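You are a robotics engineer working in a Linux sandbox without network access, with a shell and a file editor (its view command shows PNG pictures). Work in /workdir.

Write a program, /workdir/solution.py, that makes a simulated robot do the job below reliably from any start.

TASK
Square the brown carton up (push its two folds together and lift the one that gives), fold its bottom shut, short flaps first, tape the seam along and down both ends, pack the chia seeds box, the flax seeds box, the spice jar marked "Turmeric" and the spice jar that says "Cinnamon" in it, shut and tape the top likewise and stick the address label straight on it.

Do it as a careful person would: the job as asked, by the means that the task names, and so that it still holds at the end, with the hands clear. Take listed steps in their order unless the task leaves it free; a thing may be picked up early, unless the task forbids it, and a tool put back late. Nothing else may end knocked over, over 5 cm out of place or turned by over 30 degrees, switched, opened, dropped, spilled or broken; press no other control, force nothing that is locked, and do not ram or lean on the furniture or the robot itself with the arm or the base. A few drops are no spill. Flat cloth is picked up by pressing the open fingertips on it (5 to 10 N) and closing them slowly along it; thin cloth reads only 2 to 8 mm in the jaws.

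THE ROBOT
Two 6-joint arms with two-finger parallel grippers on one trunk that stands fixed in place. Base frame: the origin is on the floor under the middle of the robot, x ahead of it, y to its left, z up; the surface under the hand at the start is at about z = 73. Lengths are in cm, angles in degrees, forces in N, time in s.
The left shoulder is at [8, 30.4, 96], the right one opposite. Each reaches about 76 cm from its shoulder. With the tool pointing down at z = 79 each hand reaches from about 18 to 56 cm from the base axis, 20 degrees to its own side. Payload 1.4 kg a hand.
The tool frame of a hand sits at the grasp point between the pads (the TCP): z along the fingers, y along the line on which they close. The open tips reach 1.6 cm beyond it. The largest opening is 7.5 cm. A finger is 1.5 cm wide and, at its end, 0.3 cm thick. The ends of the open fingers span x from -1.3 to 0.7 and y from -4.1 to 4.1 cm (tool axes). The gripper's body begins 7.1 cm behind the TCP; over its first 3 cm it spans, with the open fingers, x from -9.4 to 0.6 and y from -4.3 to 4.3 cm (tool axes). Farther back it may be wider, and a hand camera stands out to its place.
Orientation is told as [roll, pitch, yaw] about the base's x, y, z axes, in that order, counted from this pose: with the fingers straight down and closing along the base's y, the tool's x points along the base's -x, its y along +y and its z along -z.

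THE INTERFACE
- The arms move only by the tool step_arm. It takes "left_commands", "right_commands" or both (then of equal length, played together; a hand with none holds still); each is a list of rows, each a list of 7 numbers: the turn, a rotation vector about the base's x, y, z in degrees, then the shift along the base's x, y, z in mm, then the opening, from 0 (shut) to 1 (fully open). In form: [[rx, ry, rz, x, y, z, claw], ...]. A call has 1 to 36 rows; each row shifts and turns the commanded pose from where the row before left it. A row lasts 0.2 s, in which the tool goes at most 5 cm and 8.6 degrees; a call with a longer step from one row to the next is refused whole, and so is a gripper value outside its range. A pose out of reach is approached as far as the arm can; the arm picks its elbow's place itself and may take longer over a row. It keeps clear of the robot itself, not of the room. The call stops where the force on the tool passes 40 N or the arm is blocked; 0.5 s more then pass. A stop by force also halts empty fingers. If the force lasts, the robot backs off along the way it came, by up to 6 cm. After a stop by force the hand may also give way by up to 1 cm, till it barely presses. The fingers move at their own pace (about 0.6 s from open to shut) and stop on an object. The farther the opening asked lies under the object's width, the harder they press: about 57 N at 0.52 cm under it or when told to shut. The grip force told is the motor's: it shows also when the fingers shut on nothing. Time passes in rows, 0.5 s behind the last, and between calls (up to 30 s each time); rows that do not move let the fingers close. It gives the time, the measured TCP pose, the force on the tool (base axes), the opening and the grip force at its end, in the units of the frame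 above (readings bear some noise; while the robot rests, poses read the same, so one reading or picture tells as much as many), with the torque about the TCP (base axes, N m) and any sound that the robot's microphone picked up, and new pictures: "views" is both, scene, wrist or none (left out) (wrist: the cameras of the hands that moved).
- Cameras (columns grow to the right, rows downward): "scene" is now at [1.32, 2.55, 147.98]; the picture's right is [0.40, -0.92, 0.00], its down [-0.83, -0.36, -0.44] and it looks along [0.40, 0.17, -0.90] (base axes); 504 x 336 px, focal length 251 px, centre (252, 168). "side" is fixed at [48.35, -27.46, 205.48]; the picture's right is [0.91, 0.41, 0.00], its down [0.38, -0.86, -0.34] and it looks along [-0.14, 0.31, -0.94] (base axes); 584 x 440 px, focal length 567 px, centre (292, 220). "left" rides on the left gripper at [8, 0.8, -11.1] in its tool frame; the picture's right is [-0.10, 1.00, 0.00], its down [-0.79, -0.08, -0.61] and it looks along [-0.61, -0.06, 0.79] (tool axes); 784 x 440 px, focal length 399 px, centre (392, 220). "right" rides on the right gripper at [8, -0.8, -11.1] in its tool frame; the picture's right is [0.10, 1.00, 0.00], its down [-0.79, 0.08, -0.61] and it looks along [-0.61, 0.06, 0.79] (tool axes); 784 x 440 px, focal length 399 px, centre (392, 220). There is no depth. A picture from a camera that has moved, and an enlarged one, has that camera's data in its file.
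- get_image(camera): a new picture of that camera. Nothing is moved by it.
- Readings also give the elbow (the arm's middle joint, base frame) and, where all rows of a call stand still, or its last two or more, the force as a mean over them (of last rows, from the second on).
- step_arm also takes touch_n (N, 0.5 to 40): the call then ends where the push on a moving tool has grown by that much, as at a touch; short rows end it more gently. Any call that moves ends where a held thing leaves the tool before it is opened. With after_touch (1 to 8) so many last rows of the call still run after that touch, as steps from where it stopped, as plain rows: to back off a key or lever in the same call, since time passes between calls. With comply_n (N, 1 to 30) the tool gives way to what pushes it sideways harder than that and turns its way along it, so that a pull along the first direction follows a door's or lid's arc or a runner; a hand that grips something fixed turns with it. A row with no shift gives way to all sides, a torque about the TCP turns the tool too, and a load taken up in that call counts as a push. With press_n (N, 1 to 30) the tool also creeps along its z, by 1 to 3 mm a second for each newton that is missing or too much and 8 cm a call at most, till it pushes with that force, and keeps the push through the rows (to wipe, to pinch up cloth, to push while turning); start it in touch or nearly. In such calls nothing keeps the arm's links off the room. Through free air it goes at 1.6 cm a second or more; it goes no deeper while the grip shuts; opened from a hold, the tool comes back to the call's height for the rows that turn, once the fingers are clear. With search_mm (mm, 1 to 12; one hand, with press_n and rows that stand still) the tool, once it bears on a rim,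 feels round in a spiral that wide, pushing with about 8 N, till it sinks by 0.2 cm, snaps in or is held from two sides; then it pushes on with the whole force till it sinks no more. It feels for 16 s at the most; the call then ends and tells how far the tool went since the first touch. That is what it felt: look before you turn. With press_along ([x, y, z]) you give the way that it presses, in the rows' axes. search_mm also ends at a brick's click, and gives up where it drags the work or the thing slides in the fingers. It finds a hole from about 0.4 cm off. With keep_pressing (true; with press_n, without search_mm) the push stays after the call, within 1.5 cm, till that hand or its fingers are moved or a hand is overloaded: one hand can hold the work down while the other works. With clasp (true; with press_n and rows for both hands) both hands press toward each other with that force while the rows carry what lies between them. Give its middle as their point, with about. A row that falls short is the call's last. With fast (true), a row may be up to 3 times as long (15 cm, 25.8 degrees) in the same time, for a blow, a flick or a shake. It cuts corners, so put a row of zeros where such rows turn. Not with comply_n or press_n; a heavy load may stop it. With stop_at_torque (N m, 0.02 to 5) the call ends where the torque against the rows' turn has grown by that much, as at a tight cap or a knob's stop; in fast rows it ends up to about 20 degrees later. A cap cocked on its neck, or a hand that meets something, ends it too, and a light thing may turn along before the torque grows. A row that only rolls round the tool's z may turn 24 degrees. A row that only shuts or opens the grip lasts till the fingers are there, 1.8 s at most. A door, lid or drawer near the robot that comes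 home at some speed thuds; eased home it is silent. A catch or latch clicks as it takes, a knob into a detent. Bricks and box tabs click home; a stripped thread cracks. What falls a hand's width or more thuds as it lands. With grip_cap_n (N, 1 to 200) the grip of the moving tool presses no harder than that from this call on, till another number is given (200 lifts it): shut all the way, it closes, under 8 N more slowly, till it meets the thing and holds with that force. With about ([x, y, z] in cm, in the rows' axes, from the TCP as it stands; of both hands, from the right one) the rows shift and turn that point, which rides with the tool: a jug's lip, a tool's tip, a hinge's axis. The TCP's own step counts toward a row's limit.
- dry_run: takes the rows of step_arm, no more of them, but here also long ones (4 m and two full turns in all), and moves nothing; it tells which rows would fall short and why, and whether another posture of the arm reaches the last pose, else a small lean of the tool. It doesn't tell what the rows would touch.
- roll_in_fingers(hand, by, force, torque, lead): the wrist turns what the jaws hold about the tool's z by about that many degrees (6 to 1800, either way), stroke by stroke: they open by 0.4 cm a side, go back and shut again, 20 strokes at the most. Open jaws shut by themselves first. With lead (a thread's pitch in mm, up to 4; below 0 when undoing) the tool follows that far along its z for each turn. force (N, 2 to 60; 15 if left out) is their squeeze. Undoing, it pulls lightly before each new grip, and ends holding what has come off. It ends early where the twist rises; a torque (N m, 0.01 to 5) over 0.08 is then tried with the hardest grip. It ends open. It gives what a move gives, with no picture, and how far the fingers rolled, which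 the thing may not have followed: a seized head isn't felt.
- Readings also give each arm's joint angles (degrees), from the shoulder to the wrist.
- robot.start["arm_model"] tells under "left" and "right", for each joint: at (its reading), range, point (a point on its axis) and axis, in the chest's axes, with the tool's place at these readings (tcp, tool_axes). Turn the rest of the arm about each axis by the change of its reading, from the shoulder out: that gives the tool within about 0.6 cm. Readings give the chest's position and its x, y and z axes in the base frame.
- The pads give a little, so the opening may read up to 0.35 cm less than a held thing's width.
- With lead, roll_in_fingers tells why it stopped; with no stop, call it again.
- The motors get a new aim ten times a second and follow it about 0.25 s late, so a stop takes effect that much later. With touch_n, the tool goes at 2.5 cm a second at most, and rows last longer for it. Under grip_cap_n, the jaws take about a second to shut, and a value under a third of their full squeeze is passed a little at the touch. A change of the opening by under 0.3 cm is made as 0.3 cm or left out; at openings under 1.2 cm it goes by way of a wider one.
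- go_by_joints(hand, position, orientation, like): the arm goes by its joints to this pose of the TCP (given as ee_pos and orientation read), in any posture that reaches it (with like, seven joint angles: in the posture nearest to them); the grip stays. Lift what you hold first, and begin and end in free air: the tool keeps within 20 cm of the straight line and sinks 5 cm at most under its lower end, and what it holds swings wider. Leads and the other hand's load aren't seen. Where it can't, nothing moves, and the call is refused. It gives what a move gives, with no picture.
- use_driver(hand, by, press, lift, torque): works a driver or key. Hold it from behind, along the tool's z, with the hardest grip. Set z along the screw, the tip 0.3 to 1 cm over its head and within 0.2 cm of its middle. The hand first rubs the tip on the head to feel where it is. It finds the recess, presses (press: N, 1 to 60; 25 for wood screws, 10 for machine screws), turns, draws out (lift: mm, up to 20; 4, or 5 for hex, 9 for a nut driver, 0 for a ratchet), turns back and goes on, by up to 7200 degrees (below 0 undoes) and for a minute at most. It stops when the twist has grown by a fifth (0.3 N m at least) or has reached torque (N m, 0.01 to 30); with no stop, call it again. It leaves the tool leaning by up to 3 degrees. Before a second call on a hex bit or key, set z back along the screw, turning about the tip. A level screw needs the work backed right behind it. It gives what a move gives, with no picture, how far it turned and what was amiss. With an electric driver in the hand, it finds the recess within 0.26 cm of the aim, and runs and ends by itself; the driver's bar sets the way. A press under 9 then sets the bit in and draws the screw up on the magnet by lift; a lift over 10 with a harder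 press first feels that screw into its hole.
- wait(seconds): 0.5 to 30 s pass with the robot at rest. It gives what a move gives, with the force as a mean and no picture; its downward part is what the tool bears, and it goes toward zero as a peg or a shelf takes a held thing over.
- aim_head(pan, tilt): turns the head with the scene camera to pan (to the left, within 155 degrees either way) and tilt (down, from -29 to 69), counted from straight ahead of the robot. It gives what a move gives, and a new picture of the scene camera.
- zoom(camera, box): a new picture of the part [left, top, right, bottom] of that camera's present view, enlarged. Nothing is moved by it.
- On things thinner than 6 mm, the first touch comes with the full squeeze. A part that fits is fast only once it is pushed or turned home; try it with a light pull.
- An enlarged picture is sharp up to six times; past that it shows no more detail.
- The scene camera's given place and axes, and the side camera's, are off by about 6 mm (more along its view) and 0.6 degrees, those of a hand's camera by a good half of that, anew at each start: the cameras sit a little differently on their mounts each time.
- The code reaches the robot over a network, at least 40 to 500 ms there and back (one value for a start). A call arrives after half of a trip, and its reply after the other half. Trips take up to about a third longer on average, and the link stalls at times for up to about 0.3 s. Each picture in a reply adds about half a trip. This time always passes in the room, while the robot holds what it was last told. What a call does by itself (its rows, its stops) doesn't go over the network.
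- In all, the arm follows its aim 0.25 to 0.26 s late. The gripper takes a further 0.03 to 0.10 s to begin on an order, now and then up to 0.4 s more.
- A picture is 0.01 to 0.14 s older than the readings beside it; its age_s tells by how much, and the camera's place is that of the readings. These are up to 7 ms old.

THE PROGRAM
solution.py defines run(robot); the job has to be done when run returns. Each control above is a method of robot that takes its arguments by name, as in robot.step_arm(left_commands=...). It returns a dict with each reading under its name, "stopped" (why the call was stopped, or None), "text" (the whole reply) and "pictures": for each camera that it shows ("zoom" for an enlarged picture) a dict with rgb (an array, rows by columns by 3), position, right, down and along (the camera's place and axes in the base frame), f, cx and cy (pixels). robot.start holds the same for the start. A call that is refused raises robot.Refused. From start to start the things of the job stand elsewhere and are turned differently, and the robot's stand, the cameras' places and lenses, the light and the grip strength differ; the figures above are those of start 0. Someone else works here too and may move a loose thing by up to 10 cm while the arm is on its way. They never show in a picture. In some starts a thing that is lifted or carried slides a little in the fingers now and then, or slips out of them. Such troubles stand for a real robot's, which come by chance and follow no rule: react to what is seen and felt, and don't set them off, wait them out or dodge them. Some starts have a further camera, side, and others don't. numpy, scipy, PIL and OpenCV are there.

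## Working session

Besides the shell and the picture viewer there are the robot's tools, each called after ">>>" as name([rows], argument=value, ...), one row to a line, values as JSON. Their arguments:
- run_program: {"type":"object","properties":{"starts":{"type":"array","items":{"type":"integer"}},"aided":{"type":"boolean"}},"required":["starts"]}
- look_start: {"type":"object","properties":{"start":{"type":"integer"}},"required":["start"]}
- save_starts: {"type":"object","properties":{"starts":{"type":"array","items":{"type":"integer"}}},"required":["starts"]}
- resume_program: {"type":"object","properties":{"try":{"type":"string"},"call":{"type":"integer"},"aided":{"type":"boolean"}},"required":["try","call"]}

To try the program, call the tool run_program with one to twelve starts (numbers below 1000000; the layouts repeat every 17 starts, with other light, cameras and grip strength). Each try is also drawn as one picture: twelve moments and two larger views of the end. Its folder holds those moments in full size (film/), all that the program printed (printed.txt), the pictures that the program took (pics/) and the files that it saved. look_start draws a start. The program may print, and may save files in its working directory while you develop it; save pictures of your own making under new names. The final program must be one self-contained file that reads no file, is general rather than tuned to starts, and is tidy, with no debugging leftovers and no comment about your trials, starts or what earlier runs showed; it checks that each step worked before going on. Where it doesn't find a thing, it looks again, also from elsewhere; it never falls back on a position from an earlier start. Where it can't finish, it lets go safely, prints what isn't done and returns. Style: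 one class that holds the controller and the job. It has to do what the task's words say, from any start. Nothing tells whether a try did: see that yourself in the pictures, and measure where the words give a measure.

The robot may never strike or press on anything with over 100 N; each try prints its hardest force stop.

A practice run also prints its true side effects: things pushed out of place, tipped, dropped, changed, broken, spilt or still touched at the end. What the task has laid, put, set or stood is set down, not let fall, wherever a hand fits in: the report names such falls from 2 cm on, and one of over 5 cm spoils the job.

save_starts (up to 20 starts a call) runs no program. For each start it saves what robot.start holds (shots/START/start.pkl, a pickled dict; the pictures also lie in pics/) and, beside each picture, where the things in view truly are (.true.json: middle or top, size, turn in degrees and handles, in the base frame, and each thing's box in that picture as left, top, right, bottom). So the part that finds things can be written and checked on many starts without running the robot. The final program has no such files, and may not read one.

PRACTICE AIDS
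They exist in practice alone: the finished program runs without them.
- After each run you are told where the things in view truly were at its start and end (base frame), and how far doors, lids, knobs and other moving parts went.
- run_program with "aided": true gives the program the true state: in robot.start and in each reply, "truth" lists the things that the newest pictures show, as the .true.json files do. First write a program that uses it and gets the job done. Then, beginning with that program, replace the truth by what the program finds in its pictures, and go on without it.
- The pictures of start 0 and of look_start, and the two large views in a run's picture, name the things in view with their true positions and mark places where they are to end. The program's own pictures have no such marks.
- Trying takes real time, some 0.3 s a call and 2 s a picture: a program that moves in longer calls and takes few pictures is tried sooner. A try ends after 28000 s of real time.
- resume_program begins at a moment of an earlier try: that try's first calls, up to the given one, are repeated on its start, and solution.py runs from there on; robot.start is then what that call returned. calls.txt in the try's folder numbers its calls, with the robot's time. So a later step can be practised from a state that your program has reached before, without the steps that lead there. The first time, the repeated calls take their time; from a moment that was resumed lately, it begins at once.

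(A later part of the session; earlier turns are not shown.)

```bash
cd /workdir && cat runs/068_start0/log.txt | cut -c1-220 | head -70; ls runs/068_start0 runs/068_start0/film
```

```text
   cal 0.05 [-0.08  0.09 -0.11  0.4   0.26 -0.28] []
   cal 0.05 [-0.01  0.12 -0.12  0.63  0.27 -0.27] [ 0.03 -0.05  0.01 -0.01]
[52] 00looktablover t=182 real=220 cpu=35
   pinned 0.29 0.13
  m q=0.36 at [45.2 -4.7 79.8] yaw -88.5 skew 19 up [-0.  0.  0. -0.] [89]  C=[45.3, -4.7, 73.2] yaw -88.0 tilt 0
  m q=0.38 at [46.  -6.  79.8] yaw -84.9 skew 84 up [-0.  0.  0. -0.] [101]  C=[45.9, -6.1, 73.2] yaw -85.0 tilt 0
  m q=0.39 at [46.9 -7.6 79.8] yaw -81.5 skew 88 up [-0.  0.  0. -0.] [114]  C=[46.8, -7.6, 73.2] yaw -82.0 tilt 0
[114] 01squaup t=444 real=484 cpu=44
  m q=0.31 at [ 40.3 -15.7  84.3] yaw -85.4 skew 86 up [-1. -1. -1. -0.] [127]  C=[33.4, -16.1, 84.4] yaw -85.0 tilt 90 rightW=84
[127] 02stanbottup t=486 real=528 cpu=47
  m q=0.29 at [ 40.3 -15.6  84.3] yaw -86.1 skew 87 up [-2. 64. -3. 65.] [139]  C=[33.6, -16.2, 84.4] yaw -85.0 tilt 90 rightB=65 rightW=87
[139] 03foldshorbottflap t=534 real=576 cpu=48
  m q=0.31 at [ 44.8 -17.3  84.3] yaw -48.5 skew 86 up [-2. 64. -3. 67.] [151]  C=[39.7, -21.7, 84.4] yaw -48.0 tilt 90 rightB=65
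  m q=0.33 at [ 44.6 -17.5  84.3] yaw -49.5 skew 88 up [-4. 89. 37. 88.] [170]  C=[39.3, -21.7, 84.4] yaw -49.0 tilt 90 frontB=-12 frontT=2 rightB=88
  m q=0.36 at [ 44.8 -17.3  84.3] yaw -50.6 skew 89 up [40. 89. 30. 88.] [185]  C=[39.4, -21.5, 84.4] yaw -51.0 tilt 90 frontB=41 rightB=85
[185] 04foldlongbottflap t=682 real=755 cpu=56
   gun [ 0.01 -0.05 -0.04 -0.84  1.06 -0.03] 0.46
   roll [12.36  0.07 -5.43] 
   roll [ 9.64 -0.08 -5.4 ] 
   roll [ 9.64 -0.16 -0.92] heard: rip, rip
   roll [8.47 0.2  1.23] 
   roll [ 9.54 -1.63 -0.55] heard: rip, rip
   roll [-9.6  -0.27 -1.54] heard: snap
   roll [-10.86  -0.16  -0.77] 
   roll [-6.57 -3.12  0.41] 
   roll [-6.56 -3.05 -3.37] 
   roll [-5.14 -3.09 -4.1 ] 
   roll [-4.92 -2.76 -4.33] 
   roll [-4.83 -2.16 -4.52] 
   roll [-4.61 -1.24 -4.49] 
   roll [-13.22   0.17   4.21] 
  m q=0.11 at [ 40.6 -13.5  84.3] yaw -48.0 skew 89 up [90. 89. 91. 88.] [248]  C=[23.6, -4.2, 84.4] yaw -48.0 tilt 90 rightB=90 rightW=90
  SEARCH q=0.27 at [ 58.  -13.   84.3] yaw -90.5 skew 89 up [90. 89. 90. 89.] [254]  C=[23.6, -4.2, 84.4] yaw -48.0 tilt 90
   tape [np.float32(-0.71352077), np.float32(-0.7586286), np.float32(-0.058707714), np.float32(-0.062949896)]
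   taped False [np.float64(0.0), np.float64(0.0)]
[255] in ['tape_shut']
   TROUBLE the tape does not hold the seam
  m q=0.30 at [ 61.3 -13.1  84.3] yaw -89.9 skew 88 up [92. 90. 92. 90.] [267]  C=[23.6, -4.2, 84.4] yaw -48.0 tilt 90
  why right #17 -0.43: margin 10@0 q=[-10.  58. 109. -78.  43.  90.] jump 13 room -0.5@7 (solid -0.5 ball 15/63 at [ 59. -23.  88.] box [ 58. -23.  84.] [6.5 0.2 4.4]) z=[0.61 0.79 0.02] x=[-0.79  0.61 -0.02]
  why right #46 -0.45: margin 9@0 q=[-10.  57. 110. -79.  43.  90.] jump 12 room -0.5@7 (solid -0.5 ball 15/63 at [ 58. -23.  88.] box [ 58. -23.  84.] [6.5 0.2 4.4]) z=[0.61 0.79 0.02] x=[-0.79  0.61 -0.02]
[267] in ['tape_shut', 'place_carton', 'best', 'best']
   TROUBLE found no way to move the carton
  m q=0.30 at [ 61.3 -13.1  84.3] yaw -89.8 skew 88 up [92. 90. 92. 90.] [279]  C=[23.6, -4.2, 84.4] yaw -48.0 tilt 90
  why right #17 -0.43: margin 10@0 q=[-10.  58. 109. -77.  42.  90.] jump 13 room -0.5@7 (solid -0.5 ball 15/63 at [ 59. -23.  88.] box [ 58. -23.  84.] [6.5 0.2 4.4]) z=[0.61 0.79 0.02] x=[-0.79  0.61 -0.02]
  why right #46 -0.45: margin 10@0 q=[-10.  57. 110. -78.  43.  90.] jump 12 room -0.5@7 (solid -0.5 ball 15/63 at [ 58. -23.  88.] box [ 58. -23.  84.] [6.5 0.2 4.4]) z=[0.61 0.79 0.02] x=[-0.79  0.61 -0.02]
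[279] in ['tape_shut', 'place_carton', 'best', 'best']
   TROUBLE found no way to move the carton
  m q=0.30 at [ 61.3 -13.   84.3] yaw -89.8 skew 88 up [92. 91. 92. 90.] [291]  C=[23.6, -4.2, 84.4] yaw -48.0 tilt 90
  why right #17 -0.44: margin 10@0 q=[-10.  58. 109. -78.  42.  91.] jump 13 room -0.5@7 (solid -0.5 ball 15/63 at [ 59. -23.  88.] box [ 58. -23.  84.] [6.5 0.2 4.4]) z=[0.61 0.79 0.02] x=[-0.79  0.61 -0.02]
  why right #46 -0.47: margin 9@0 q=[-10.  58. 110. -79.  43.  91.] jump 12 room -0.6@7 (solid -0.6 ball 15/63 at [ 58. -23.  88.] box [ 58. -23.  84.] [6.5 0.2 4.4]) z=[0.61 0.79 0.02] x=[-0.79  0.61 -0.02]
[291] in ['tape_shut', 'place_carton', 'best', 'best']
   TROUBLE found no way to move the carton
Gave up: found no way to move the carton. Not done: tape the bottom, tip the carton over, stand the carton upright, pack the chia seeds box, pack the flax seeds box, pack the turmeric jar, pack the cinnamon jar, fold the
runs/068_start0:
calls.txt
end.pkl
film
film.png
log.txt
pics
printed.txt
solution.py
st_0052_00looktablover.pkl
st_0114_01squaup.pkl
st_0127_02stanbottup.pkl
st_0139_03foldshorbottflap.pkl
st_0185_04foldlongbottflap.pkl

runs/068_start0/film:
00_0s.png
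01_45s.png
02_93s.png
03_157s.png
04_234s.png
05_319s.png
06_404s.png
07_537s.png
08_686s.png
09_849s.png
10_914s.png
11_963s.png
```

```bash
cd /workdir && grep -n "roll\|gun\|tape" runs/068_start1/log.txt runs/068_start4/log.txt runs/068_start16/log.txt | cut -c1-170; sed -n '185,215p' runs/068_start0/calls.txt | cut -c1-220
```

```text
runs/068_start1/log.txt:17:   gun [-0.03 -0.08 -0.08 -0.47  1.05 -0.15] 0.48
runs/068_start1/log.txt:18:   roll [12.59 -0.13 -5.23] 
runs/068_start1/log.txt:19:   roll [10.07 -0.15 -5.19] 
runs/068_start1/log.txt:20:   roll [10.09 -0.21 -0.73] heard: rip, rip
runs/068_start1/log.txt:21:   roll [ 8.49 -0.17  1.22] 
runs/068_start1/log.txt:22:   roll [ 2.19 -0.36  1.03] heard: rip, rip, rip
runs/068_start1/log.txt:23:   roll [-7.99 -0.6   1.17] heard: rip, rip, rip, ripheard: rip, rip, rip
runs/068_start1/log.txt:24:   roll [-11.    -0.09  -0.59] 
runs/068_start1/log.txt:25:   roll [-9.64 -0.77 -0.66] heard: rip
runs/068_start1/log.txt:26:   roll [-9.63 -0.81 -4.52] heard: rip
runs/068_start1/log.txt:27:   roll [-9.6  -0.54 -4.98] heard: snap
runs/068_start1/log.txt:28:   roll [-13.43  -0.15   4.12] 
runs/068_start1/log.txt:30:   tape [np.float32(-1.2621963), np.float32(-0.5051279), np.float32(-1.3388306), np.float32(-0.50310326)]
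runs/068_start1/log.txt:31:   taped True [np.float64(1.0), np.float64(1.0)]
runs/068_start1/log.txt:32:[244] 05tapebott t=759 real=954 cpu=64
runs/068_start1/log.txt:71:   gun [ 0.05 -0.08 -0.08  0.33  0.32 -0.58] 0.47
runs/068_start1/log.txt:72:   roll [12.71 -0.38 -5.22] 
runs/068_start1/log.txt:73:   roll [10.4  -0.31 -5.14] heard: rip
runs/068_start1/log.txt:74:   roll [10.4  -0.29 -0.48] heard: rip
runs/068_start1/log.txt:75:   roll [ 8.66 -0.31  1.47] 
runs/068_start1/log.txt:76:   roll [ 2.08 -0.7   0.76] heard: rip, rip, rip
runs/068_start1/log.txt:77:   roll [-8.01 -0.67  1.07] heard: rip, rip, rip, ripheard: rip, rip, rip
runs/068_start1/log.txt:78:   roll [-10.86  -0.24  -0.69] 
runs/068_start1/log.txt:79:   roll [-9.62 -0.91 -0.85] heard: rip
runs/068_start1/log.txt:80:   roll [-9.61 -0.93 -4.75] heard: rip
runs/068_start1/log.txt:81:   roll [-9.57 -0.49 -4.81] heard: snap, rip, snap, rip, snap, rip, snap, rip
runs/068_start1/log.txt:82:   roll [-13.25  -0.31   4.12] 
runs/068_start1/log.txt:84:   tape [np.float32(-1.2665849), np.float32(-0.508265), np.float32(-1.3068018), np.float32(-0.49125814)]
runs/068_start1/log.txt:85:   taped True [np.float64(1.0), np.float64(1.0)]
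runs/068_start1/log.txt:86:[465] 14tapetop t=1366 real=1725 cpu=96
runs/068_start1/log.txt:93:[518] 16puttapegunback t=1512 real=1886 cpu=102
runs/068_start1/log.txt:95:The carton is packed, taped and labelled.
runs/068_start4/log.txt:16:   gun [ 0.01 -0.16 -0.21  0.01  0.12 -0.23] 0.49
runs/068_start4/log.txt:17:   roll [12.7   0.01 -5.15] 
runs/068_start4/log.txt:18:   roll [10.21 -0.02 -5.19] 
runs/068_start4/log.txt:19:   roll [10.18 -0.07 -0.62] heard: rip, rip
runs/068_start4/log.txt:20:   roll [ 8.34 -0.05  1.22] 
runs/068_start4/log.txt:21:   roll [ 2.27 -0.12  1.  ] heard: rip, rip, rip
runs/068_start4/log.txt:22:   roll [-8.26 -0.28  0.99] heard: rip, rip, rip, ripheard: rip, rip, rip
runs/068_start4/log.txt:23:   roll [-11.05   0.28  -0.56] 
runs/068_start4/log.txt:24:   roll [-10.01  -0.28  -0.71] heard: rip
runs/068_start4/log.txt:25:   roll [-9.97 -0.21 -4.42] heard: rip
runs/068_start4/log.txt:26:   roll [-10.02   0.23  -4.71] heard: snap
runs/068_start4/log.txt:27:   roll [-13.52   0.21   4.23] 
runs/068_start4/log.txt:29:   tape [np.float32(-1.2501621), np.float32(-0.48081446), np.float32(-1.2732859), np.float32(-0.42840624)]
runs/068_start4/log.txt:30:   taped True [np.float64(1.0), np.float64(1.0)]
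runs/068_start4/log.txt:31:[231] 05tapebott t=785 real=961 cpu=58
runs/068_start4/log.txt:82:   gun [ 0.11 -0.08 -0.22  0.13  0.6  -0.34] 0.50
runs/068_start4/log.txt:83:   roll [12.59  0.01 -5.37] 
runs/068_start4/log.txt:84:   roll [10.34  0.08 -5.23] heard: rip
runs/068_start4/log.txt:85:   roll [10.31 -0.05 -0.76] heard: rip
runs/068_start4/log.txt:86:   roll [ 8.33 -0.03  1.27] 
runs/068_start4/log.txt:87:   roll [ 2.   -0.25  0.77] heard: rip, rip, rip
runs/068_start4/log.txt:88:   roll [-8.32 -0.41  0.73] heard: rip, rip, rip, ripheard: rip, rip, rip
runs/068_start4/log.txt:89:   roll [-11.06   0.26  -0.81] 
runs/068_start4/log.txt:90:   roll [-9.87 -0.43 -0.53] heard: rip
runs/068_start4/log.txt:91:   roll [-9.91 -0.34 -4.45] heard: rip
runs/068_start4/log.txt:92:   roll [-9.92  0.1  -4.78] heard: snap
runs/068_start4/log.txt:93:   roll [-13.48   0.16   4.15] 
runs/068_start4/log.txt:95:   tape [np.float32(-1.2337148), np.float32(-0.47785568), np.float32(-1.2656977), np.float32(-0.42181134)]
runs/068_start4/log.txt:96:   taped True [np.float64(1.0), np.float64(1.0)]
runs/068_start4/log.txt:97:[505] 14tapetop t=1626 real=1946 cpu=100
runs/068_start4/log.txt:104:[559] 16puttapegunback t=1789 real=2145 cpu=106
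runs/068_start4/log.txt:106:The carton is packed, taped and labelled.
runs/068_start16/log.txt:17:   gun [ 0.31 -0.09 -0.38 -0.14  0.36 -0.49] 0.55
runs/068_start16/log.txt:18:   roll [12.5   0.01 -5.34] 
runs/068_start16/log.txt:19:   roll [10.07 -0.02 -5.36] 
runs/068_start16/log.txt:20:   roll [10.08 -0.11 -0.87] heard: rip, rip
runs/068_start16/log.txt:21:   roll [8.32 0.11 1.15] 
runs/068_start16/log.txt:22:   roll [1.92 0.   1.01] heard: rip, rip, rip
runs/068_start16/log.txt:23:   roll [-8.33 -0.29  1.17] heard: rip, rip, ripheard: rip, rip, rip
runs/068_start16/log.txt:24:   roll [-11.24   0.15  -0.88] 
runs/068_start16/log.txt:25:   roll [-9.74 -0.74 -0.77] heard: rip
runs/068_start16/log.txt:26:   roll [-9.76 -0.74 -4.6 ] heard: rip
runs/068_start16/log.txt:27:   roll [-9.66 -0.34 -5.04] heard: snap
runs/068_start16/log.txt:28:   roll [-13.57   0.01   3.9 ] 
runs/068_start16/log.txt:30:   tape [np.float32(-1.2417467), np.float32(-0.4715879), np.float32(-1.2976272), np.float32(-0.4566219)]
runs/068_start16/log.txt:31:   taped True [np.float64(1.0), np.float64(1.0)]
runs/068_start16/log.txt:32:[237] 05tapebott t=757 real=959 cpu=64
runs/068_start16/log.txt:89:Gave up: an arm was stopped: out of reach. Not done: fold the long top flaps, tape the top, stick the label on, put the tape gun back, take th
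185 686.2 s get_image
186 687.0 s zoom
187 687.7 s zoom
188 688.4 s zoom
189 689.2 s zoom
190 692.4 s step_arm
191 695.9 s step_arm
192 699.0 s step_arm
193 701.5 s step_arm
194 704.4 s step_arm
195 706.6 s step_arm
196 710.0 s step_arm
197 711.4 s step_arm
198 714.2 s step_arm
199 716.0 s step_arm
200 720.2 s step_arm
201 720.7 s zoom
202 721.5 s zoom
203 722.2 s zoom
204 722.9 s zoom
205 729.2 s step_arm
206 732.2 s step_arm
207 734.8 s step_arm
208 737.5 s step_arm
209 743.6 s step_arm
210 749.5 s step_arm
211 749.9 s zoom
212 752.3 s step_arm
213 758.9 s step_arm
214 760.7 s step_arm
215 763.1 s step_arm
```

```bash
cd /workdir && sed -n '33,100p' runs/068_start16/log.txt | cut -c1-250; echo ------; sed -n '32,80p' runs/068_start4/log.txt | cut -c1-200
```

```text
  m q=0.42 at [ 50.2 -10.6  79.8] yaw -74.3 skew 90 up [ 0. -0.  0. -0.] [247]  C=[50.2, -10.8, 86.5] yaw -74.0 tilt 180 backB=90 frontB=90 leftB=90 rightB=90 rightW=90
[247] 06tipover t=791 real=1000 cpu=66
  m q=0.33 at [ 34.4 -10.5  78.2] yaw -99.7 skew 90 up [ 1. -1. -0. -2.] [258]  C=[41.1, -11.8, 78.0] yaw -100.0 tilt 90 frontB=90 leftB=90 rightW=90
[258] 07stanupri t=820 real=1035 cpu=68
   chia seeds box True left 0.57 [-0.57 -0.   -0.82] [ 36.23 -14.13  73.7 ]
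   check [-0.15 -0.13  1.25] 0.42 93.55
   width 3.52 [-0.04  0.02  0.05]
   down [ 0.02 -0.05 -0.08]
  m q=0.31 at [ 34.4 -10.5  78.2] yaw -100.0 skew 90 up [ 1. -2. -0. -2.] [279]  C=[41.1, -11.8, 78.0] yaw -100.0 tilt 90 rightW=90
[279] 08packchiaseedbox t=868 real=1091 cpu=71
   flax seeds box True left 0.56 [-0.57 -0.   -0.82] [37.36 -7.58 73.7 ]
   check [-0.23 -0.06  2.64] 0.38 106.29
   width 3.52 [-0.09 -0.06  0.11]
[287] STOP ["left joints allow a turn about the tool's z of: [100.0, -140.0]", 'stopped in row 6 (left hand): the held thing left the tool; the commanded pose is now the measured one']
   left now [10.6, 15.2, 0.0, 118.5, 10.4, 80.7, -16.1] F [1.2, -0.4, 0.3]
[287] in ['pack', 'carry_goods', 'move', 'follow', 'send', 'send']
   TROUBLE an arm was stopped: stopped in row 6 (left hand): the held thing left the tool; the commanded pose is now the measured one
  m q=0.32 at [ 34.4 -10.5  78.2] yaw -100.1 skew 91 up [ 1. -2.  0. -2.] [299]  C=[41.1, -11.8, 78.0] yaw -100.0 tilt 90 rightW=90
   flax seeds box True left 0.55 [-0.57 -0.   -0.82] [37.39 -7.59 73.7 ]
   check [-0.21 -0.09  2.28] 0.33 105.09
   width 3.54 [-0.14 -0.02  0.1 ]
   down [ 0.01 -0.04  0.04]
  m q=0.30 at [ 34.5 -10.5  78.2] yaw -100.1 skew 91 up [ 0. -2.  0. -1.] [319]  C=[41.1, -11.8, 78.0] yaw -100.0 tilt 90 rightW=90
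[319] 09packflaxseedbox t=943 real=1188 cpu=80
   turmeric jar True left 0.43 [-0.17 -0.   -0.98] [ 30.56 -13.23  73.7 ]
   check [0.47 0.11 0.05] 0.42 235.93
   width 3.84 [ 0.18 -0.12  0.05]
   down [ 0.02 -0.14  0.03]
  m q=0.30 at [ 34.5 -10.5  78.2] yaw -100.1 skew 91 up [ 0. -2.  1. -1.] [339]  C=[41.1, -11.8, 78.0] yaw -100.0 tilt 90 rightW=90
[339] 10packturmjar t=987 real=1240 cpu=83
   cinnamon jar True left 0.40 [-0.09 -0.   -1.  ] [31.75 -6.75 73.7 ]
   check [ 0.37  0.17 -0.01] 0.35 248.98
   width 3.79 [-0.02  0.02  0.01]
   down [ 0.01 -0.02  0.04]
  m q=0.30 at [ 34.5 -10.5  78.2] yaw -100.1 skew 91 up [ 0. -2.  1. -1.] [359]  C=[41.1, -11.8, 78.0] yaw -100.0 tilt 90 rightW=90
[359] 11packcinnjar t=1029 real=1294 cpu=86
  m q=0.37 at [ 34.5 -10.5  78.2] yaw -100.4 skew 91 up [ 0. 58.  0. 59.] [370]  C=[41.1, -11.8, 78.0] yaw -100.0 tilt 90 rightT=59 rightW=90
[370] 12foldshortopflap t=1073 real=1340 cpu=88
  m q=0.31 at [ 43.9 -17.4  78.2] yaw -49.4 skew 90 up [ 0. 60.  0. 62.] [382]  C=[49.1, -13.3, 78.0] yaw -50.0 tilt 90
[391] STOP ["left hand out of reach, approached as far as the arm can: row 17 (row 17: the arm would meet the robot's body; short by 0.4 cm and 4.0 degrees)", "left joints allow a turn about the tool's z of: [0.0, -180.0]"]
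   left now [62.4, 50.7, 0.0, 120.6, -75.7, 116.9, -64.7] F [-1.0, 1.6, 5.5]
[391] in ['shut_long_flaps', 'fold_long_flap', 'move', 'follow', 'send', 'send']
   TROUBLE an arm was stopped: out of reach
  m q=0.26 at [ 44.1 -17.4  78.2] yaw -49.0 skew 90 up [-1. 86.  1. 89.] [406]  C=[49.1, -13.3, 78.0] yaw -50.0 tilt 90
[410] STOP ["left joints allow a turn about the tool's z of: [120.0, -120.0]", 'stops so far: 1, the hardest at 44 N', 'stopped in row 18 (left hand): the force on the tool passed its limit at 44 N (the readings are from after the stop); the commande
   left now [-5.8, 14.0, 0.0, 130.3, 0.3, 91.4, 0.1] F [0.5, -1.1, -2.6]
[410] in ['shut_long_flaps', 'fold_long_flap', 'take_flap', 'travel', 'move', 'follow', 'send', 'send']
   TROUBLE an arm was stopped: stopped in row 18 (left hand): the force on the tool passed its limit at 44 N (the readings are from after the stop); the commanded pose is now the measured one
  m q=0.31 at [ 44.  -17.6  78.2] yaw -49.8 skew 91 up [ 0. 86. 24. 89.] [424]  C=[49.1, -13.3, 78.0] yaw -50.0 tilt 90
[431] STOP ["left hand out of reach, approached as far as the arm can: row 13 (row 13: the arm would meet the robot's body; short by 0.3 cm and 5.0 degrees)", "left joints allow a turn about the tool's z of: [0.0, -180.0]", 'stops so far: 1, the hard
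   left now [64.1, 52.1, 0.0, 115.6, -69.2, 125.5, -65.8] F [-1.9, 2.2, 6.6]
[431] in ['shut_long_flaps', 'fold_long_flap', 'move', 'follow', 'send', 'send']
   TROUBLE an arm was stopped: out of reach
[434] STOP ["left hand out of reach, approached as far as the arm can: row 1 (row 1: the arm would meet the robot's body; short by 1.0 cm and 0.0 degrees)", "left joints allow a turn about the tool's z of: [0.0, -180.0]", 'stops so far: 1, the hardes
   left now [64.1, 52.1, 0.0, 115.6, -68.9, 125.3, -65.9] F [0.1, 0.8, 6.7]
   TROUBLE an arm was stopped: out of reach
Gave up: an arm was stopped: out of reach. Not done: fold the long top flaps, tape the top, stick the label on, put the tape gun back, take the hands away
------
  m q=0.41 at [ 49.6 -16.   79.8] yaw -90.7 skew 90 up [-0.  0. -0. -0.] [241]  C=[49.2, -16.5, 86.5] yaw -91.0 tilt 180 backB=90 frontB=90 leftB=90 rightB=90 rightW=90
[241] 06tipover t=825 real=1008 cpu=60
  m q=0.37 at [ 43.7 -11.2  78.2] yaw -100.0 skew 90 up [ 1. -1. -0. -2.] [252]  C=[50.0, -12.7, 78.0] yaw -100.0 tilt 90 frontB=90 rightB=90 rightW=90
[252] 07stanupri t=863 real=1048 cpu=62
   chia seeds box True left 0.17 [-0.42 -0.   -0.91] [ 45.68 -14.94  73.7 ]
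   check [-0.14 -0.07 -0.34] 0.46 121.65
   width 3.55 [-0.22 -0.08 -0.24]
[263] in ['pack', 'carry_goods', 'steer']
   TROUBLE something is in the way of the left hand
  m q=0.37 at [ 43.7 -11.1  78.2] yaw -99.7 skew 90 up [ 2. -1. -1. -2.] [280]  C=[50.0, -12.7, 78.0] yaw -100.0 tilt 90
   chia seeds box True left 0.21 [-0.5  -0.   -0.87] [ 45.69 -14.93  73.7 ]
   check [-0.19 -0.1  -0.03] 0.46 118.64
   width 3.57 [ 0.   -0.11  0.25]
[289] in ['pack', 'carry_goods', 'steer']
   TROUBLE something is in the way of the left hand
  m q=0.38 at [ 43.8 -11.1  78.2] yaw -100.0 skew 90 up [ 2. -1. -1. -2.] [306]  C=[50.1, -12.8, 78.0] yaw -100.0 tilt 90
   chia seeds box True left 0.21 [-0.42 -0.   -0.91] [ 45.71 -14.92  73.7 ]
   check [-0.1  -0.02  0.03] 0.47 122.72
   width 3.55 [-0.14 -0.1  -0.28]
   down [-0.08  0.09 -0.19]
  m q=0.34 at [ 43.8 -11.2  78.2] yaw -100.1 skew 90 up [ 2. -1. -1. -2.] [325]  C=[50.1, -12.8, 78.0] yaw -100.0 tilt 90
[325] 08packchiaseedbox t=1060 real=1290 cpu=78
   flax seeds box True left 0.58 [-0.57 -0.   -0.82] [46.74 -8.3  73.7 ]
   check [-0.12 -0.02  0.85] 0.44 115.72
   width 3.55 [-0.15 -0.05 -0.18]
   down [ 0.03 -0.01 -0.21]
  m q=0.32 at [ 43.8 -11.2  78.2] yaw -100.0 skew 90 up [ 2. -1. -1. -2.] [345]  C=[50.1, -12.8, 78.0] yaw -100.0 tilt 90
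[345] 09packflaxseedbox t=1114 real=1345 cpu=81
   turmeric jar False left 1.00 [-0.26 -0.   -0.97] [36.5  5.  73. ]
   check [-0.03 -0.05  0.01] 0.42 239.02
   width 3.86 [ 0.06 -0.05  0.03]
   down [ 0.   -0.09 -0.04]
   turmeric jar 1 right 0.57 [-0.17 -0.   -0.98] [ 39.79 -13.78  73.7 ]
   check [ 0.19 -0.48 -0.  ] 0.50 256.06
   width 3.86 [0.05 0.11 0.29]
   down [-0.02 -0.04  0.26]
  m q=0.31 at [ 43.8 -11.2  78.2] yaw -100.0 skew 90 up [ 1. -2. -1. -2.] [382]  C=[50.1, -12.8, 78.0] yaw -100.0 tilt 90
[382] 10packturmjar t=1218 real=1449 cpu=85
   cinnamon jar True left 0.35 [-0.17 -0.   -0.98] [41.07 -7.44 73.7 ]
   check [0.01 0.03 0.06] 0.43 249.57
   width 3.86 [ 0.06 -0.01 -0.1 ]
   down [ 0.01  0.04 -0.06]
  m q=0.32 at [ 43.8 -11.2  78.2] yaw -99.9 skew 90 up [ 1. -1. -1. -2.] [402]  C=[50.1, -12.8, 78.0] yaw -100.0 tilt 90
[402] 11packcinnjar t=1272 real=1503 cpu=87
  m q=0.37 at [ 43.8 -11.1  78.2] yaw -99.7 skew 90 up [ 1. 58. -1. 57.] [414]  C=[50.1, -12.8, 78.0] yaw -100.0 tilt 90
[414] 12foldshortopflap t=1324 real=1549 cpu=89
  m q=0.31 at [ 45.9 -17.7  78.2] yaw -49.3 skew 90 up [ 1. 60. -1. 59.] [425]  C=[50.7, -13.9, 78.0] yaw -50.0 tilt 90
  m q=0.35 at [ 46.  -17.9  78.2] yaw -49.6 skew 91 up [ 2. 87. 40. 89.] [444]  C=[50.7, -13.9, 78.0] yaw -50.0 tilt 90
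  m q=0.40 at [ 45.9 -18.   78.2] yaw -49.0 skew 90 up [41. 87. 39. 88.] [458]  C=[50.8, -14.1, 78.0] yaw -49.0 tilt 90 backT=41
```

View /workdir/runs/068_start16/film.png

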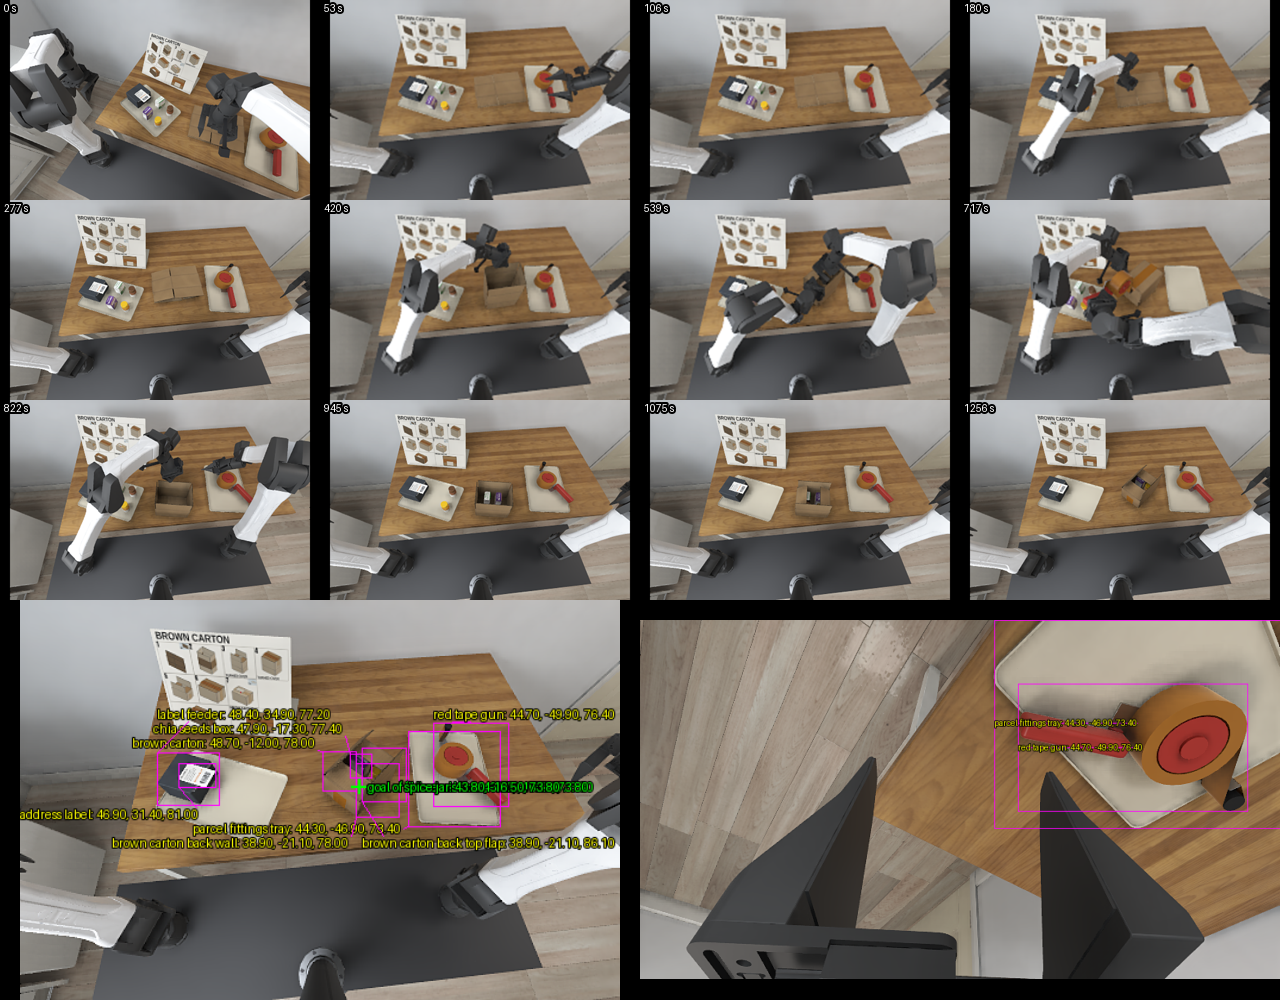

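```bash
cd /workdir && cat runs/068_start16/printed.txt | cut -c1-300 | head -40; sed -n '383,436p' runs/068_start16/calls.txt | tr '\n' ';'; nproc; free -g | head -2
```

```text
   TROUBLE an arm was stopped: stopped in row 6 (left hand): the held thing left the tool; the commanded pose 
   TROUBLE an arm was stopped: out of reach
   TROUBLE an arm was stopped: stopped in row 18 (left hand): the force on the tool passed its limit at 44 N (
   TROUBLE an arm was stopped: out of reach
Gave up: an arm was stopped: out of reach. Not done: fold the long top flaps, tape the top, stick the label on
383 1111.5 s step_arm;384 1115.9 s step_arm;385 1120.3 s step_arm;386 1121.8 s step_arm;387 1126.5 s step_arm;388 1130.8 s step_arm;389 1132.6 s step_arm;390 1135.8 s step_arm;391 1140.1 s step_arm;392 1141.1 s step_arm;393 1142.8 s step_arm;394 1145.0 s step_arm;395 1146.5 s step_arm;396 1148.8 s step_arm;397 1156.8 s step_arm;398 1162.1 s step_arm;399 1162.2 s zoom;400 1162.5 s zoom;401 1162.7 s zoom;402 1162.9 s zoom;403 1163.2 s zoom;404 1163.4 s zoom;405 1166.5 s zoom;406 1168.0 s get_image;407 1172.5 s step_arm;408 1177.0 s step_arm;409 1178.5 s step_arm;410 1182.9 s step_arm;411 1183.9 s step_arm;412 1186.1 s step_arm;413 1187.8 s step_arm;414 1190.0 s step_arm;415 1193.3 s step_arm;416 1199.3 s step_arm;417 1199.4 s zoom;418 1199.6 s zoom;419 1199.8 s zoom;420 1200.1 s zoom;421 1200.3 s zoom;422 1200.5 s zoom;423 1202.8 s zoom;424 1204.4 s get_image;425 1209.0 s step_arm;426 1213.4 s step_arm;427 1214.9 s step_arm;428 1221.9 s step_arm;429 1223.7 s step_arm;430 1226.4 s step_arm;431 1229.7 s step_arm;432 1230.7 s step_arm;433 1232.4 s step_arm;434 1233.3 s step_arm;435 1234.3 s step_arm;436 1236.6 s step_arm;2
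               total        used        free      shared  buff/cache   available
Mem:               3           0           3           0           0           3
```

```bash
cd /workdir && ls runs/068_start16/pics | tail -60 | tr '\n' ' '; cat tools/mock3.py | head -90; cat dev/allm.py
```

```text
362_scene.json 362_scene.png 365_left.json 365_left.png 366_zoom.json 366_zoom.png 381_zoom.json 381_zoom.png 382_scene.json 382_scene.png 385_left.json 385_left.png 386_zoom.json 386_zoom.png 401_zoom.json 401_zoom.png 402_scene.json 402_scene.png 412_zoom.json 412_zoom.png 413_scene.json 413_scene.png 424_zoom.json 424_zoom.png 425_scene.json 425_scene.png 442_zoom.json 442_zoom.png 443_zoom.json 443_zoom.png 444_zoom.json 444_zoom.png 445_zoom.json 445_zoom.png 446_zoom.json 446_zoom.png 447_zoom.json 447_zoom.png 448_zoom.json 448_zoom.png 449_scene.json 449_scene.png 460_zoom.json 460_zoom.png 461_zoom.json 461_zoom.png 462_zoom.json 462_zoom.png 463_zoom.json 463_zoom.png 464_zoom.json 464_zoom.png 465_zoom.json 465_zoom.png 466_zoom.json 466_zoom.png 467_scene.json 467_scene.png 485_zoom.json 485_zoom.png """runs a dev function against a robot that only follows its commands; vision is replaced by the stored overview"""
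import sys; sys.path.insert(0,'/workdir')
from S import *
class M:
    def __init__(s,start):
        s.st=pickle.load(open(f'/workdir/shots/{start}/start.pkl','rb')); s.t=0
        s.P={h:(np.array(s.st[h+'_ee_pos']),Rotation.from_euler('xyz',s.st[h+'_orientation'],degrees=True).as_matrix()@DOWN) for h in SIDE}; s.w={'left':7.49,'right':7.49}; s.start=s.rep()
    def rep(s):
        p=s.st['pictures']; r={'stopped':None,'text':'','truth':[],'clock':s.t,'pictures':dict(p,zoom=p['scene'])}
        for h,(p,R) in s.P.items(): r.update({h+'_ee_pos':p,h+'_orientation':Rotation.from_matrix(R@DOWN).as_euler('xyz',degrees=True),h+'_contact_force':[0,0,0],h+'_ft_torque':[0,0,0],h+'_gripper_width':s.w[h]})
        return r
    def step_arm(s,**k):
        for h in s.P:
            rows=k.get(h+'_commands',[]); assert len(rows)<=36
            for r in rows:
                assert np.linalg.norm(r[:3])<8.6 and np.linalg.norm(r[3:6])<50
                p,R=s.P[h]; s.P[h]=(p+np.array(r[3:6])/10,Rotation.from_rotvec(r[:3],degrees=True).as_matrix()@R); s.w[h]=7.49*r[6]
        s.t+=.8+.2*max(len(k.get(h+'_commands',[])) for h in SIDE); return s.rep()
    def __getattr__(s,n): return lambda **k:s.rep()
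class Mock(Dev):
    def __init__(s,start):
        super().__init__(M(start)); s.s=start
        f=f'/tmp/mock{start}.pkl'
        if not os.path.exists(f):
            o=latest(start,'overview'); s.head=o; s.park(); s.take_tone_of_wood(o); s.find_furniture(o); super().find_flat_carton(o); super().find_gun(o)
            for n in THINGS: super().find_thing(n,o)
            del s.solids['unknown']; d={k:v for k,v in s.__dict__.items() if k in('solids','things','carton','wood','table_edge')}; d['head']=dict(o,rgb=o['rgb'][:9,:9],fields={}); pickle.dump(d,open(f,'wb'))
        else: s.park()
        s.__dict__.update(pickle.load(open(f,'rb')))
    def survey(s): pass
    def mark(s,tag): pass
    def mine(s,*a): pass
    def tell(s,*a,**k): pass
    def note(s,*a):
        if s.verbose: super().note(*a)
    def overview(s): return {}
    def take_flap(s,hand,way,gap): s.travel(hand,way[0],gap); s.move(hand,way[1]); s.grip(hand,.3)
    def snap(s,*a): pass
    def look(s,*a,**k): return {}
    def find_flat_carton(s,p): pass
    def find_gun(s,p): pass
    def find_thing(s,*a): pass
    def measure_carton(s,*a,**k): s.park(); return 1
    def feel_for_strip(s,e,o): s.move('left',e); return e
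if os.path.exists('/workdir/dev/mockmore.py'): exec(open('/workdir/dev/mockmore.py').read())
if __name__=='__main__':
    src=open(sys.argv[1]).read().replace('Dev(robot)','robot').replace('b.verbose = True','b.verbose = VERB'); VERB=len(sys.argv)==3; exec(src)
    for st in map(int,sys.argv[2:]):
        b=Mock(st); t=time.time()
        try: run(b); print(st,'mock ok t=%.0f cpu=%.0f'%(b.robot.t,time.time()-t))
        except Trouble as e: print(st,'TROUBLE',e,[f.name for f in traceback.extract_tb(sys.exc_info()[2])[2:]])
def run(robot):
    b = Dev(robot); b.do_job()
```

```bash
cd /workdir && cat >> S.py <<'EOF'
def mosaic(run, numbers, b=None):
    """stitches stored zoom tiles (picture numbers) as photo() does"""
    T=[loadpic(f'/workdir/runs/{run}/pics/{n:03d}_zoom.png') for n in numbers]
    cx=max(t['cx'] for t in T); cy=max(t['cy'] for t in T); h,w=T[0]['rgb'].shape[:2]
    O=[(int(round(cx-t['cx'])),int(round(cy-t['cy']))) for t in T]
    im=np.full((max(o[1] for o in O)+h,max(o[0] for o in O)+w,3),np.nan,np.float32)
    for t,(l,u) in zip(T,O):
        part=t['rgb'].astype(np.float32); win=im[u:u+h,l:l+w]; sh=(win.max(-1)<245)&(part.max(-1)<245)
        win[:]=part*win[sh].sum(0)/part[sh].sum(0) if sh.sum()>50 else part
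    im*=min(1.6,235/np.percentile(im,99.5)); p=dict(T[0],rgb=im.clip(0,255).astype(np.uint8),cx=cx,cy=cy)
    return seen_from(p,camera_pose(p)@b.head_error) if b else p
def bot(run, call):
    b=Dev(Still(0)); d=fetch(glob.glob(f'/workdir/runs/{run}/st_{call:04d}*')[0]); b.__dict__.update(d); return b
EOF
cat > /tmp/a.py <<'EOF'
from S import *
b=bot('068_start16',370)
print(b.things, b.solids['card'])
p=mosaic('068_start16',range(442,448),b); print(p['rgb'].shape)
b.take_tone_of_wood(p)
b.find_thing('label',p); print(b.things['label'])
print(truth(16).get('label feeder'), truth(16).get('address label'))
EOF
PYTHONPATH=. python3 /tmp/a.py
```

```text
Traceback (most recent call last):
  File "/tmp/a.py", line 1, in <module>
    from S import *
  File "/workdir/S.py", line 5, in <module>
    exec(compile(_src,'/tmp/S_src.py','exec'))
    ~~~~^^^^^^^^^^^^^^^^^^^^^^^^^^^^^^^^^^^^^^
  File "/tmp/S_src.py", line 9, in <module>
    import cv2
ModuleNotFoundError: No module named 'cv2'
```

```bash
cd /workdir && echo $PYTHONPATH; cat > /workdir/py <<'EOF'
#!/bin/bash
# runs a script with S importable
PYTHONPATH=/workdir:$PYTHONPATH exec python3 "$@"
EOF
chmod +x py; ./py /tmp/a.py
```

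```text
{'tape gun': array([ 44.48, -49.18,  24.46]), 'label': array([ 46.59,  31.9 , 246.65]), 'chia seeds box': array([ 36.23, -14.13, 170.29]), 'flax seeds box': array([ 37.39,  -7.59, 169.93]), 'turmeric jar': array([ 30.56, -13.23, 169.87]), 'cinnamon jar': array([ 31.75,  -6.75, 157.96])} [(array([[ 0.98,  0.18,  0.  , 80.39],
       [-0.18,  0.98,  0.  , 21.72],
       [ 0.  ,  0.  ,  1.  , 88.  ],
       [ 0.  ,  0.  ,  0.  ,  1.  ]]), array([12.75, 25.75, 15.  ]))]
(663, 1494, 3)
[ 46.59  31.91 246.57]
[{'name': 'label feeder', 'centre': [48.4, 34.9, 77.2], 'size': [12.0, 11.8, 7.5], 'yaw': -23.0, 'tilt': 0, 'foot_top_z': [73.5, 81.0], 'box': [329, 156, 387, 215]}] [{'name': 'address label', 'centre': [46.9, 31.4, 81.0], 'size': [5.8, 9.0, 0.0], 'yaw': -23.0, 'tilt': 0, 'foot_top_z': [80.9, 81.1], 'box': [324, 173, 365, 206]}]
```

```bash
cd /workdir && cat > dev/probe.py <<'EOF'
def run(robot):
    import re
    b = Dev(robot); b.solids['unknown'] = [box(np.eye(4), (28, -120, 50), (150, 120, 83))]
    b.park()
    b.solids['unknown'] = []
    h = 'left'
    body = b.solids['robot'][0]
    def rows(frames):
        before = np.concatenate([b.told[h][None], frames[:-1]])
        return [[*r, 1.] for r in np.hstack([between(before, frames), 10 * (frames - before)[:, :3, 3]]).tolist()]
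    q0 = b.aimed_angles(h)
    first = True
    for q in ([55, 45, 105, -70, 110, -60], [35, 40, 120, -70, 110, -60], [62, 60, 90, -60, 100, -60], [70, 50, 95, -50, 90, 0], [50, 35, 110, -40, 90, 0], [55, 35, 95, 20, 90, 0], [55, 35, 95, 30, 90, 90]):
        q = np.array(q, float)
        for d in (-X, unit(-X - Z)):
            F = forward(h, q0 + (q - q0) * np.linspace(0, 1, 5)[1:, None])[0]
            G = shift(np.outer(np.arange(1, 31) * .8, d)) @ F[-1]
            t = robot.dry_run(left_commands=rows(np.concatenate([F, G])))['text']
            m = re.search(r'row (\d+): (.*?); short by ([\d.]+) cm and ([\d.]+)', t)
            if first: print(t[:500]); first = False
            if not m: print(q, 'no match', t[:200]); continue
            k = int(m[1]) - 5
            if k < 0: print(q, 'early', m[0]); continue
            P = shift(-float(m[3]) * d) @ G[k]; a = inverse(h, P)[0]
            c, r = arm_balls(h, a, 7.5, np.zeros((0, 4))); dist = (box_distance(c, body) - r)[:-2]; j = dist.argmin()
            print(q, d, m[2][-22:], m[3], m[4], 'a', a.round(), 'room %.1f' % dist[j], j - len(r), c[j].round(1))
    # what the commanded pose is after a row that falls short, and go_by_joints as a way to set it
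    q = np.array([55, 45, 105, -70, 110, -60.]); b.travel(h, forward(h, q)[0], hold=2)
    try: b.move(h, shift(-14 * X) @ b.aim[h][0], step=2)
    except Trouble as e: print(e)
    p = b.read_pose(h); print('read', p[:3, 3])
    try:
        r = b.call('go_by_joints', hand=h, position=b.reading[h + '_ee_pos'], orientation=b.reading[h + '_orientation'])
        print('gbj', b.read_pose(h)[:3, 3] - p[:3, 3], between(p, b.read_pose(h)), r['clock'], [l for l in r['text'].splitlines() if not l.startswith(('left_', 'right_', 'clock', 'chest', 'head'))])
    except robot.Refused as e: print('refused', e)
    b.move(h, shift(6 * X + 4 * Z) @ b.aim[h][0]); print('after', b.read_pose(h)[:3, 3] - b.told[h][:3, 3], between(b.told[h], b.read_pose(h)))
    b.park()
    for h in SIDE:
        p = b.read_pose(h); t0 = b.reading['clock']; print('park', p[:3, 3] - b.told[h][:3, 3], between(b.told[h], p))
        r = b.call('go_by_joints', hand=h, position=b.told[h][:3, 3].tolist(), orientation=Rotation.from_matrix(b.told[h][:3, :3] @ DOWN).as_euler('xyz', degrees=True).tolist())
        print('gbj', b.read_pose(h)[:3, 3] - p[:3, 3], between(p, b.read_pose(h)), r['clock'] - t0)
EOF
./build dev/probe.py
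```

```text
(no output)
```

>>> run_program(starts=[16], aided=true)

```text
start 16: the program ran to its end; ended at 31 s after 23 calls; force stops 0; side effects: none; picture: runs/069_start16/film.png
truly, at the start (base frame, cm): brown carton middle [45.8, -10.5, 73.2], turned -88.0 degrees; chia seeds box middle [38.1, 24.2, 77.2], turned -19.0 degrees; brown carton inside top [41.5, -10.6, 79.8], turned -88.0 degrees; flax seeds box middle [47.9, 20.0, 77.2], turned -28.0 degrees; spice jar middle [34.9, 16.4, 77.0], turned -13.0 degrees; spice jar middle [44.5, 12.2, 77.0], turned -31.0 degrees; address label middle [46.9, 31.4, 81.0], turned -23.0 degrees; brown carton left bottom flap middle [37.9, -8.2, 73.8], turned to 0.0 degrees (shut 90.0, open 0.0); brown carton front bottom flap middle [37.6, -10.7, 73.2], turned to 0.0 degrees (shut 90.0, open 0.0); brown carton back bottom flap middle [38.0, -23.7, 74.0], turned to 0.0 degrees (shut 90.0, open 0.0); brown carton left wall middle [45.7, -7.9, 73.8], turned to 2.0 degrees (shut 90.0, open 0.0); lid middle [34.9, 16.4, 79.9], turned -13.0 degrees; lid middle [44.5, 12.2, 79.9], turned -31.0 degrees; brown carton back wall middle [46.2, -23.4, 74.0], turned to 178.0 degrees (shut 90.0, open 0.0); label feeder middle [48.4, 34.9, 77.2], turned -23.0 degrees; brown carton left top flap middle [53.4, -7.7, 73.8], turned to 0.0 degrees (shut 90.0, open 0.0)
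truly, at the end (base frame, cm): brown carton middle [45.8, -10.5, 73.2], turned -88.0 degrees; chia seeds box middle [38.1, 24.2, 77.2], turned -19.0 degrees; brown carton inside top [41.5, -10.6, 79.8], turned -88.0 degrees; flax seeds box middle [47.9, 20.0, 77.2], turned -28.0 degrees; spice jar middle [34.9, 16.4, 77.0], turned -13.0 degrees; spice jar middle [44.5, 12.2, 77.0], turned -31.0 degrees; address label middle [46.9, 31.4, 81.0], turned -23.0 degrees; red tape gun middle [44.2, -46.3, 76.4], turned -8.0 degrees; parcel fittings tray middle [44.3, -46.9, 73.4], turned -98.0 degrees; label feeder middle [48.4, 34.9, 77.2], turned -23.0 degrees; brown carton back bottom flap middle [38.0, -23.7, 74.0], turned to 0.0 degrees (shut 90.0, open 0.0)
truly, parts that move: brown carton left bottom flap turns from 90 (shut) to 0 (open) degrees: 0 at the start, 0 to 0 on the way, 0 at the end; brown carton front bottom flap turns from 90 (shut) to 0 (open) degrees: 0 at the start, 0 to 0 on the way, 0 at the end; brown carton back bottom flap turns from 90 (shut) to 0 (open) degrees: 0 at the start, 0 to 0 on the way, 0 at the end; brown carton left wall turns from 90 (shut) to 0 (open) degrees: 2 at the start, 2 to 2 on the way, 2 at the end; brown carton back wall turns from 90 (shut) to 0 (open) degrees: 178 at the start, 178 to 178 on the way, 178 at the end; brown carton left top flap turns from 90 (shut) to 0 (open) degrees: 0 at the start, 0 to 0 on the way, 0 at the end; brown carton front top flap turns from 90 (shut) to 0 (open) degrees: 0 at the start, 0 to 0 on the way, 0 at the end; brown carton back top flap turns from 90 (shut) to 0 (open) degrees: 0 at the start, 0 to 0 on the way, 0 at the end
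every row is in reach
[ 55.  45. 105. -70. 110. -60.] no match every row is in reach
[ 55.  45. 105. -70. 110. -60.] [-0.71 -0.   -0.71] (1 is at the shoulder) 0.6 0.0 a [ 63.  54. 114. -89. 118. -62.] room 2.1 -11 [21.3 -0.7 88.9]
[ 35.  40. 120. -70. 110. -60.] [-1. -0. -0.] (1 is at the shoulder) 0.9 1.0 a [ 62.  25. 156. -91. 137. -60.] room 1.6 -11 [14.9 13.4 95.3]
[ 35.  40. 120. -70. 110. -60.] [-0.71 -0.   -0.71] (1 is at the shoulder) 1.0 1.0 a [ 41.  48. 131. -89. 116. -60.] room 8.2 -11 [27.4 11.7 89.2]
[ 62.  60.  90. -60. 100. -60.] [-1. -0. -0.]  meet the robot's body 0.8 0.0 a [ 81.  53. 107. -70. 119. -60.] room -2.7 -11 [12.1 -6.6 91. ]
[ 62.  60.  90. -60. 100. -60.] [-0.71 -0.   -0.71]  meet the robot's body 0.4 0.0 a [ 68.  66.  94. -70. 106. -60.] room 1.3 -10 [20.5 -5.3 90.2]
[ 70.  50.  95. -50.  90.   0.] [-1. -0. -0.]  meet the robot's body 0.7 0.0 a [ 78.  47. 101. -53.  97.   1.] room 0.2 -44 [ 15.5 -28.7  90.9]
[ 70.  50.  95. -50.  90.   0.] [-0.71 -0.   -0.71]  meet the robot's body 1.0 0.0 a [ 74.  54.  98. -57.  94.   0.] room -0.7 -11 [16.8 -8.5 92.5]
[ 50.  35. 110. -40.  90.   0.] [-1. -0. -0.]  meet the robot's body 0.7 0.0 a [ 72.  22. 133. -48. 111.   6.] room 0.7 -14 [17.6 -4.  85.3]
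[ 50.  35. 110. -40.  90.   0.] [-0.71 -0.   -0.71]  meet the robot's body 0.7 0.0 a [ 64.  48. 127. -70. 103.   4.] room 0.1 -11 [19.3  3.3 89.7]
[55. 35. 95. 20. 90.  0.] [-1. -0. -0.]  meet the robot's body 0.4 0.0 a [ 69.  25. 111.  15.  97.  13.] room -1.8 -14 [14.2  1.7 89.6]
[55. 35. 95. 20. 90.  0.] [-0.71 -0.   -0.71]  meet the robot's body 0.8 0.0 a [ 65.  39. 113.  -1.  95.   9.] room 0.4 -14 [17.3  1.7 81.1]
[55. 35. 95. 30. 90. 90.] [-1. -0. -0.]  meet the robot's body 0.5 0.0 a [ 66.  27. 109.  25.  94. 101.] room 1.2 -41 [17.6 -5.8 87.6]
[55. 35. 95. 30. 90. 90.] [-0.71 -0.   -0.71]  meet the robot's body 0.9 0.0 a [ 64.  38. 111.  12.  93.  98.] room -3.5 -14 [ 13.2 -13.4  87.9]
read [ 34.08 -13.83  97.6 ]
gbj [ 0.04  0.01 -0.01] [-0.   0.  -0.1] 20.3 []
after [ 0.02 -0.12 -0.95] [ 1.02  0.35 -0.23]
park [ 0.18 -0.18 -0.84] [-0.46 -0.19 -0.5 ]
gbj [-0.15  0.15  0.66] [0.37 0.24 0.3 ] 0.8000000000000007
park [0.17 0.09 0.07] [-0.36  0.02 -0.2 ]
gbj [-0.11 -0.04 -0.04] [0. 0. 0.] 0.8000000000000007
```

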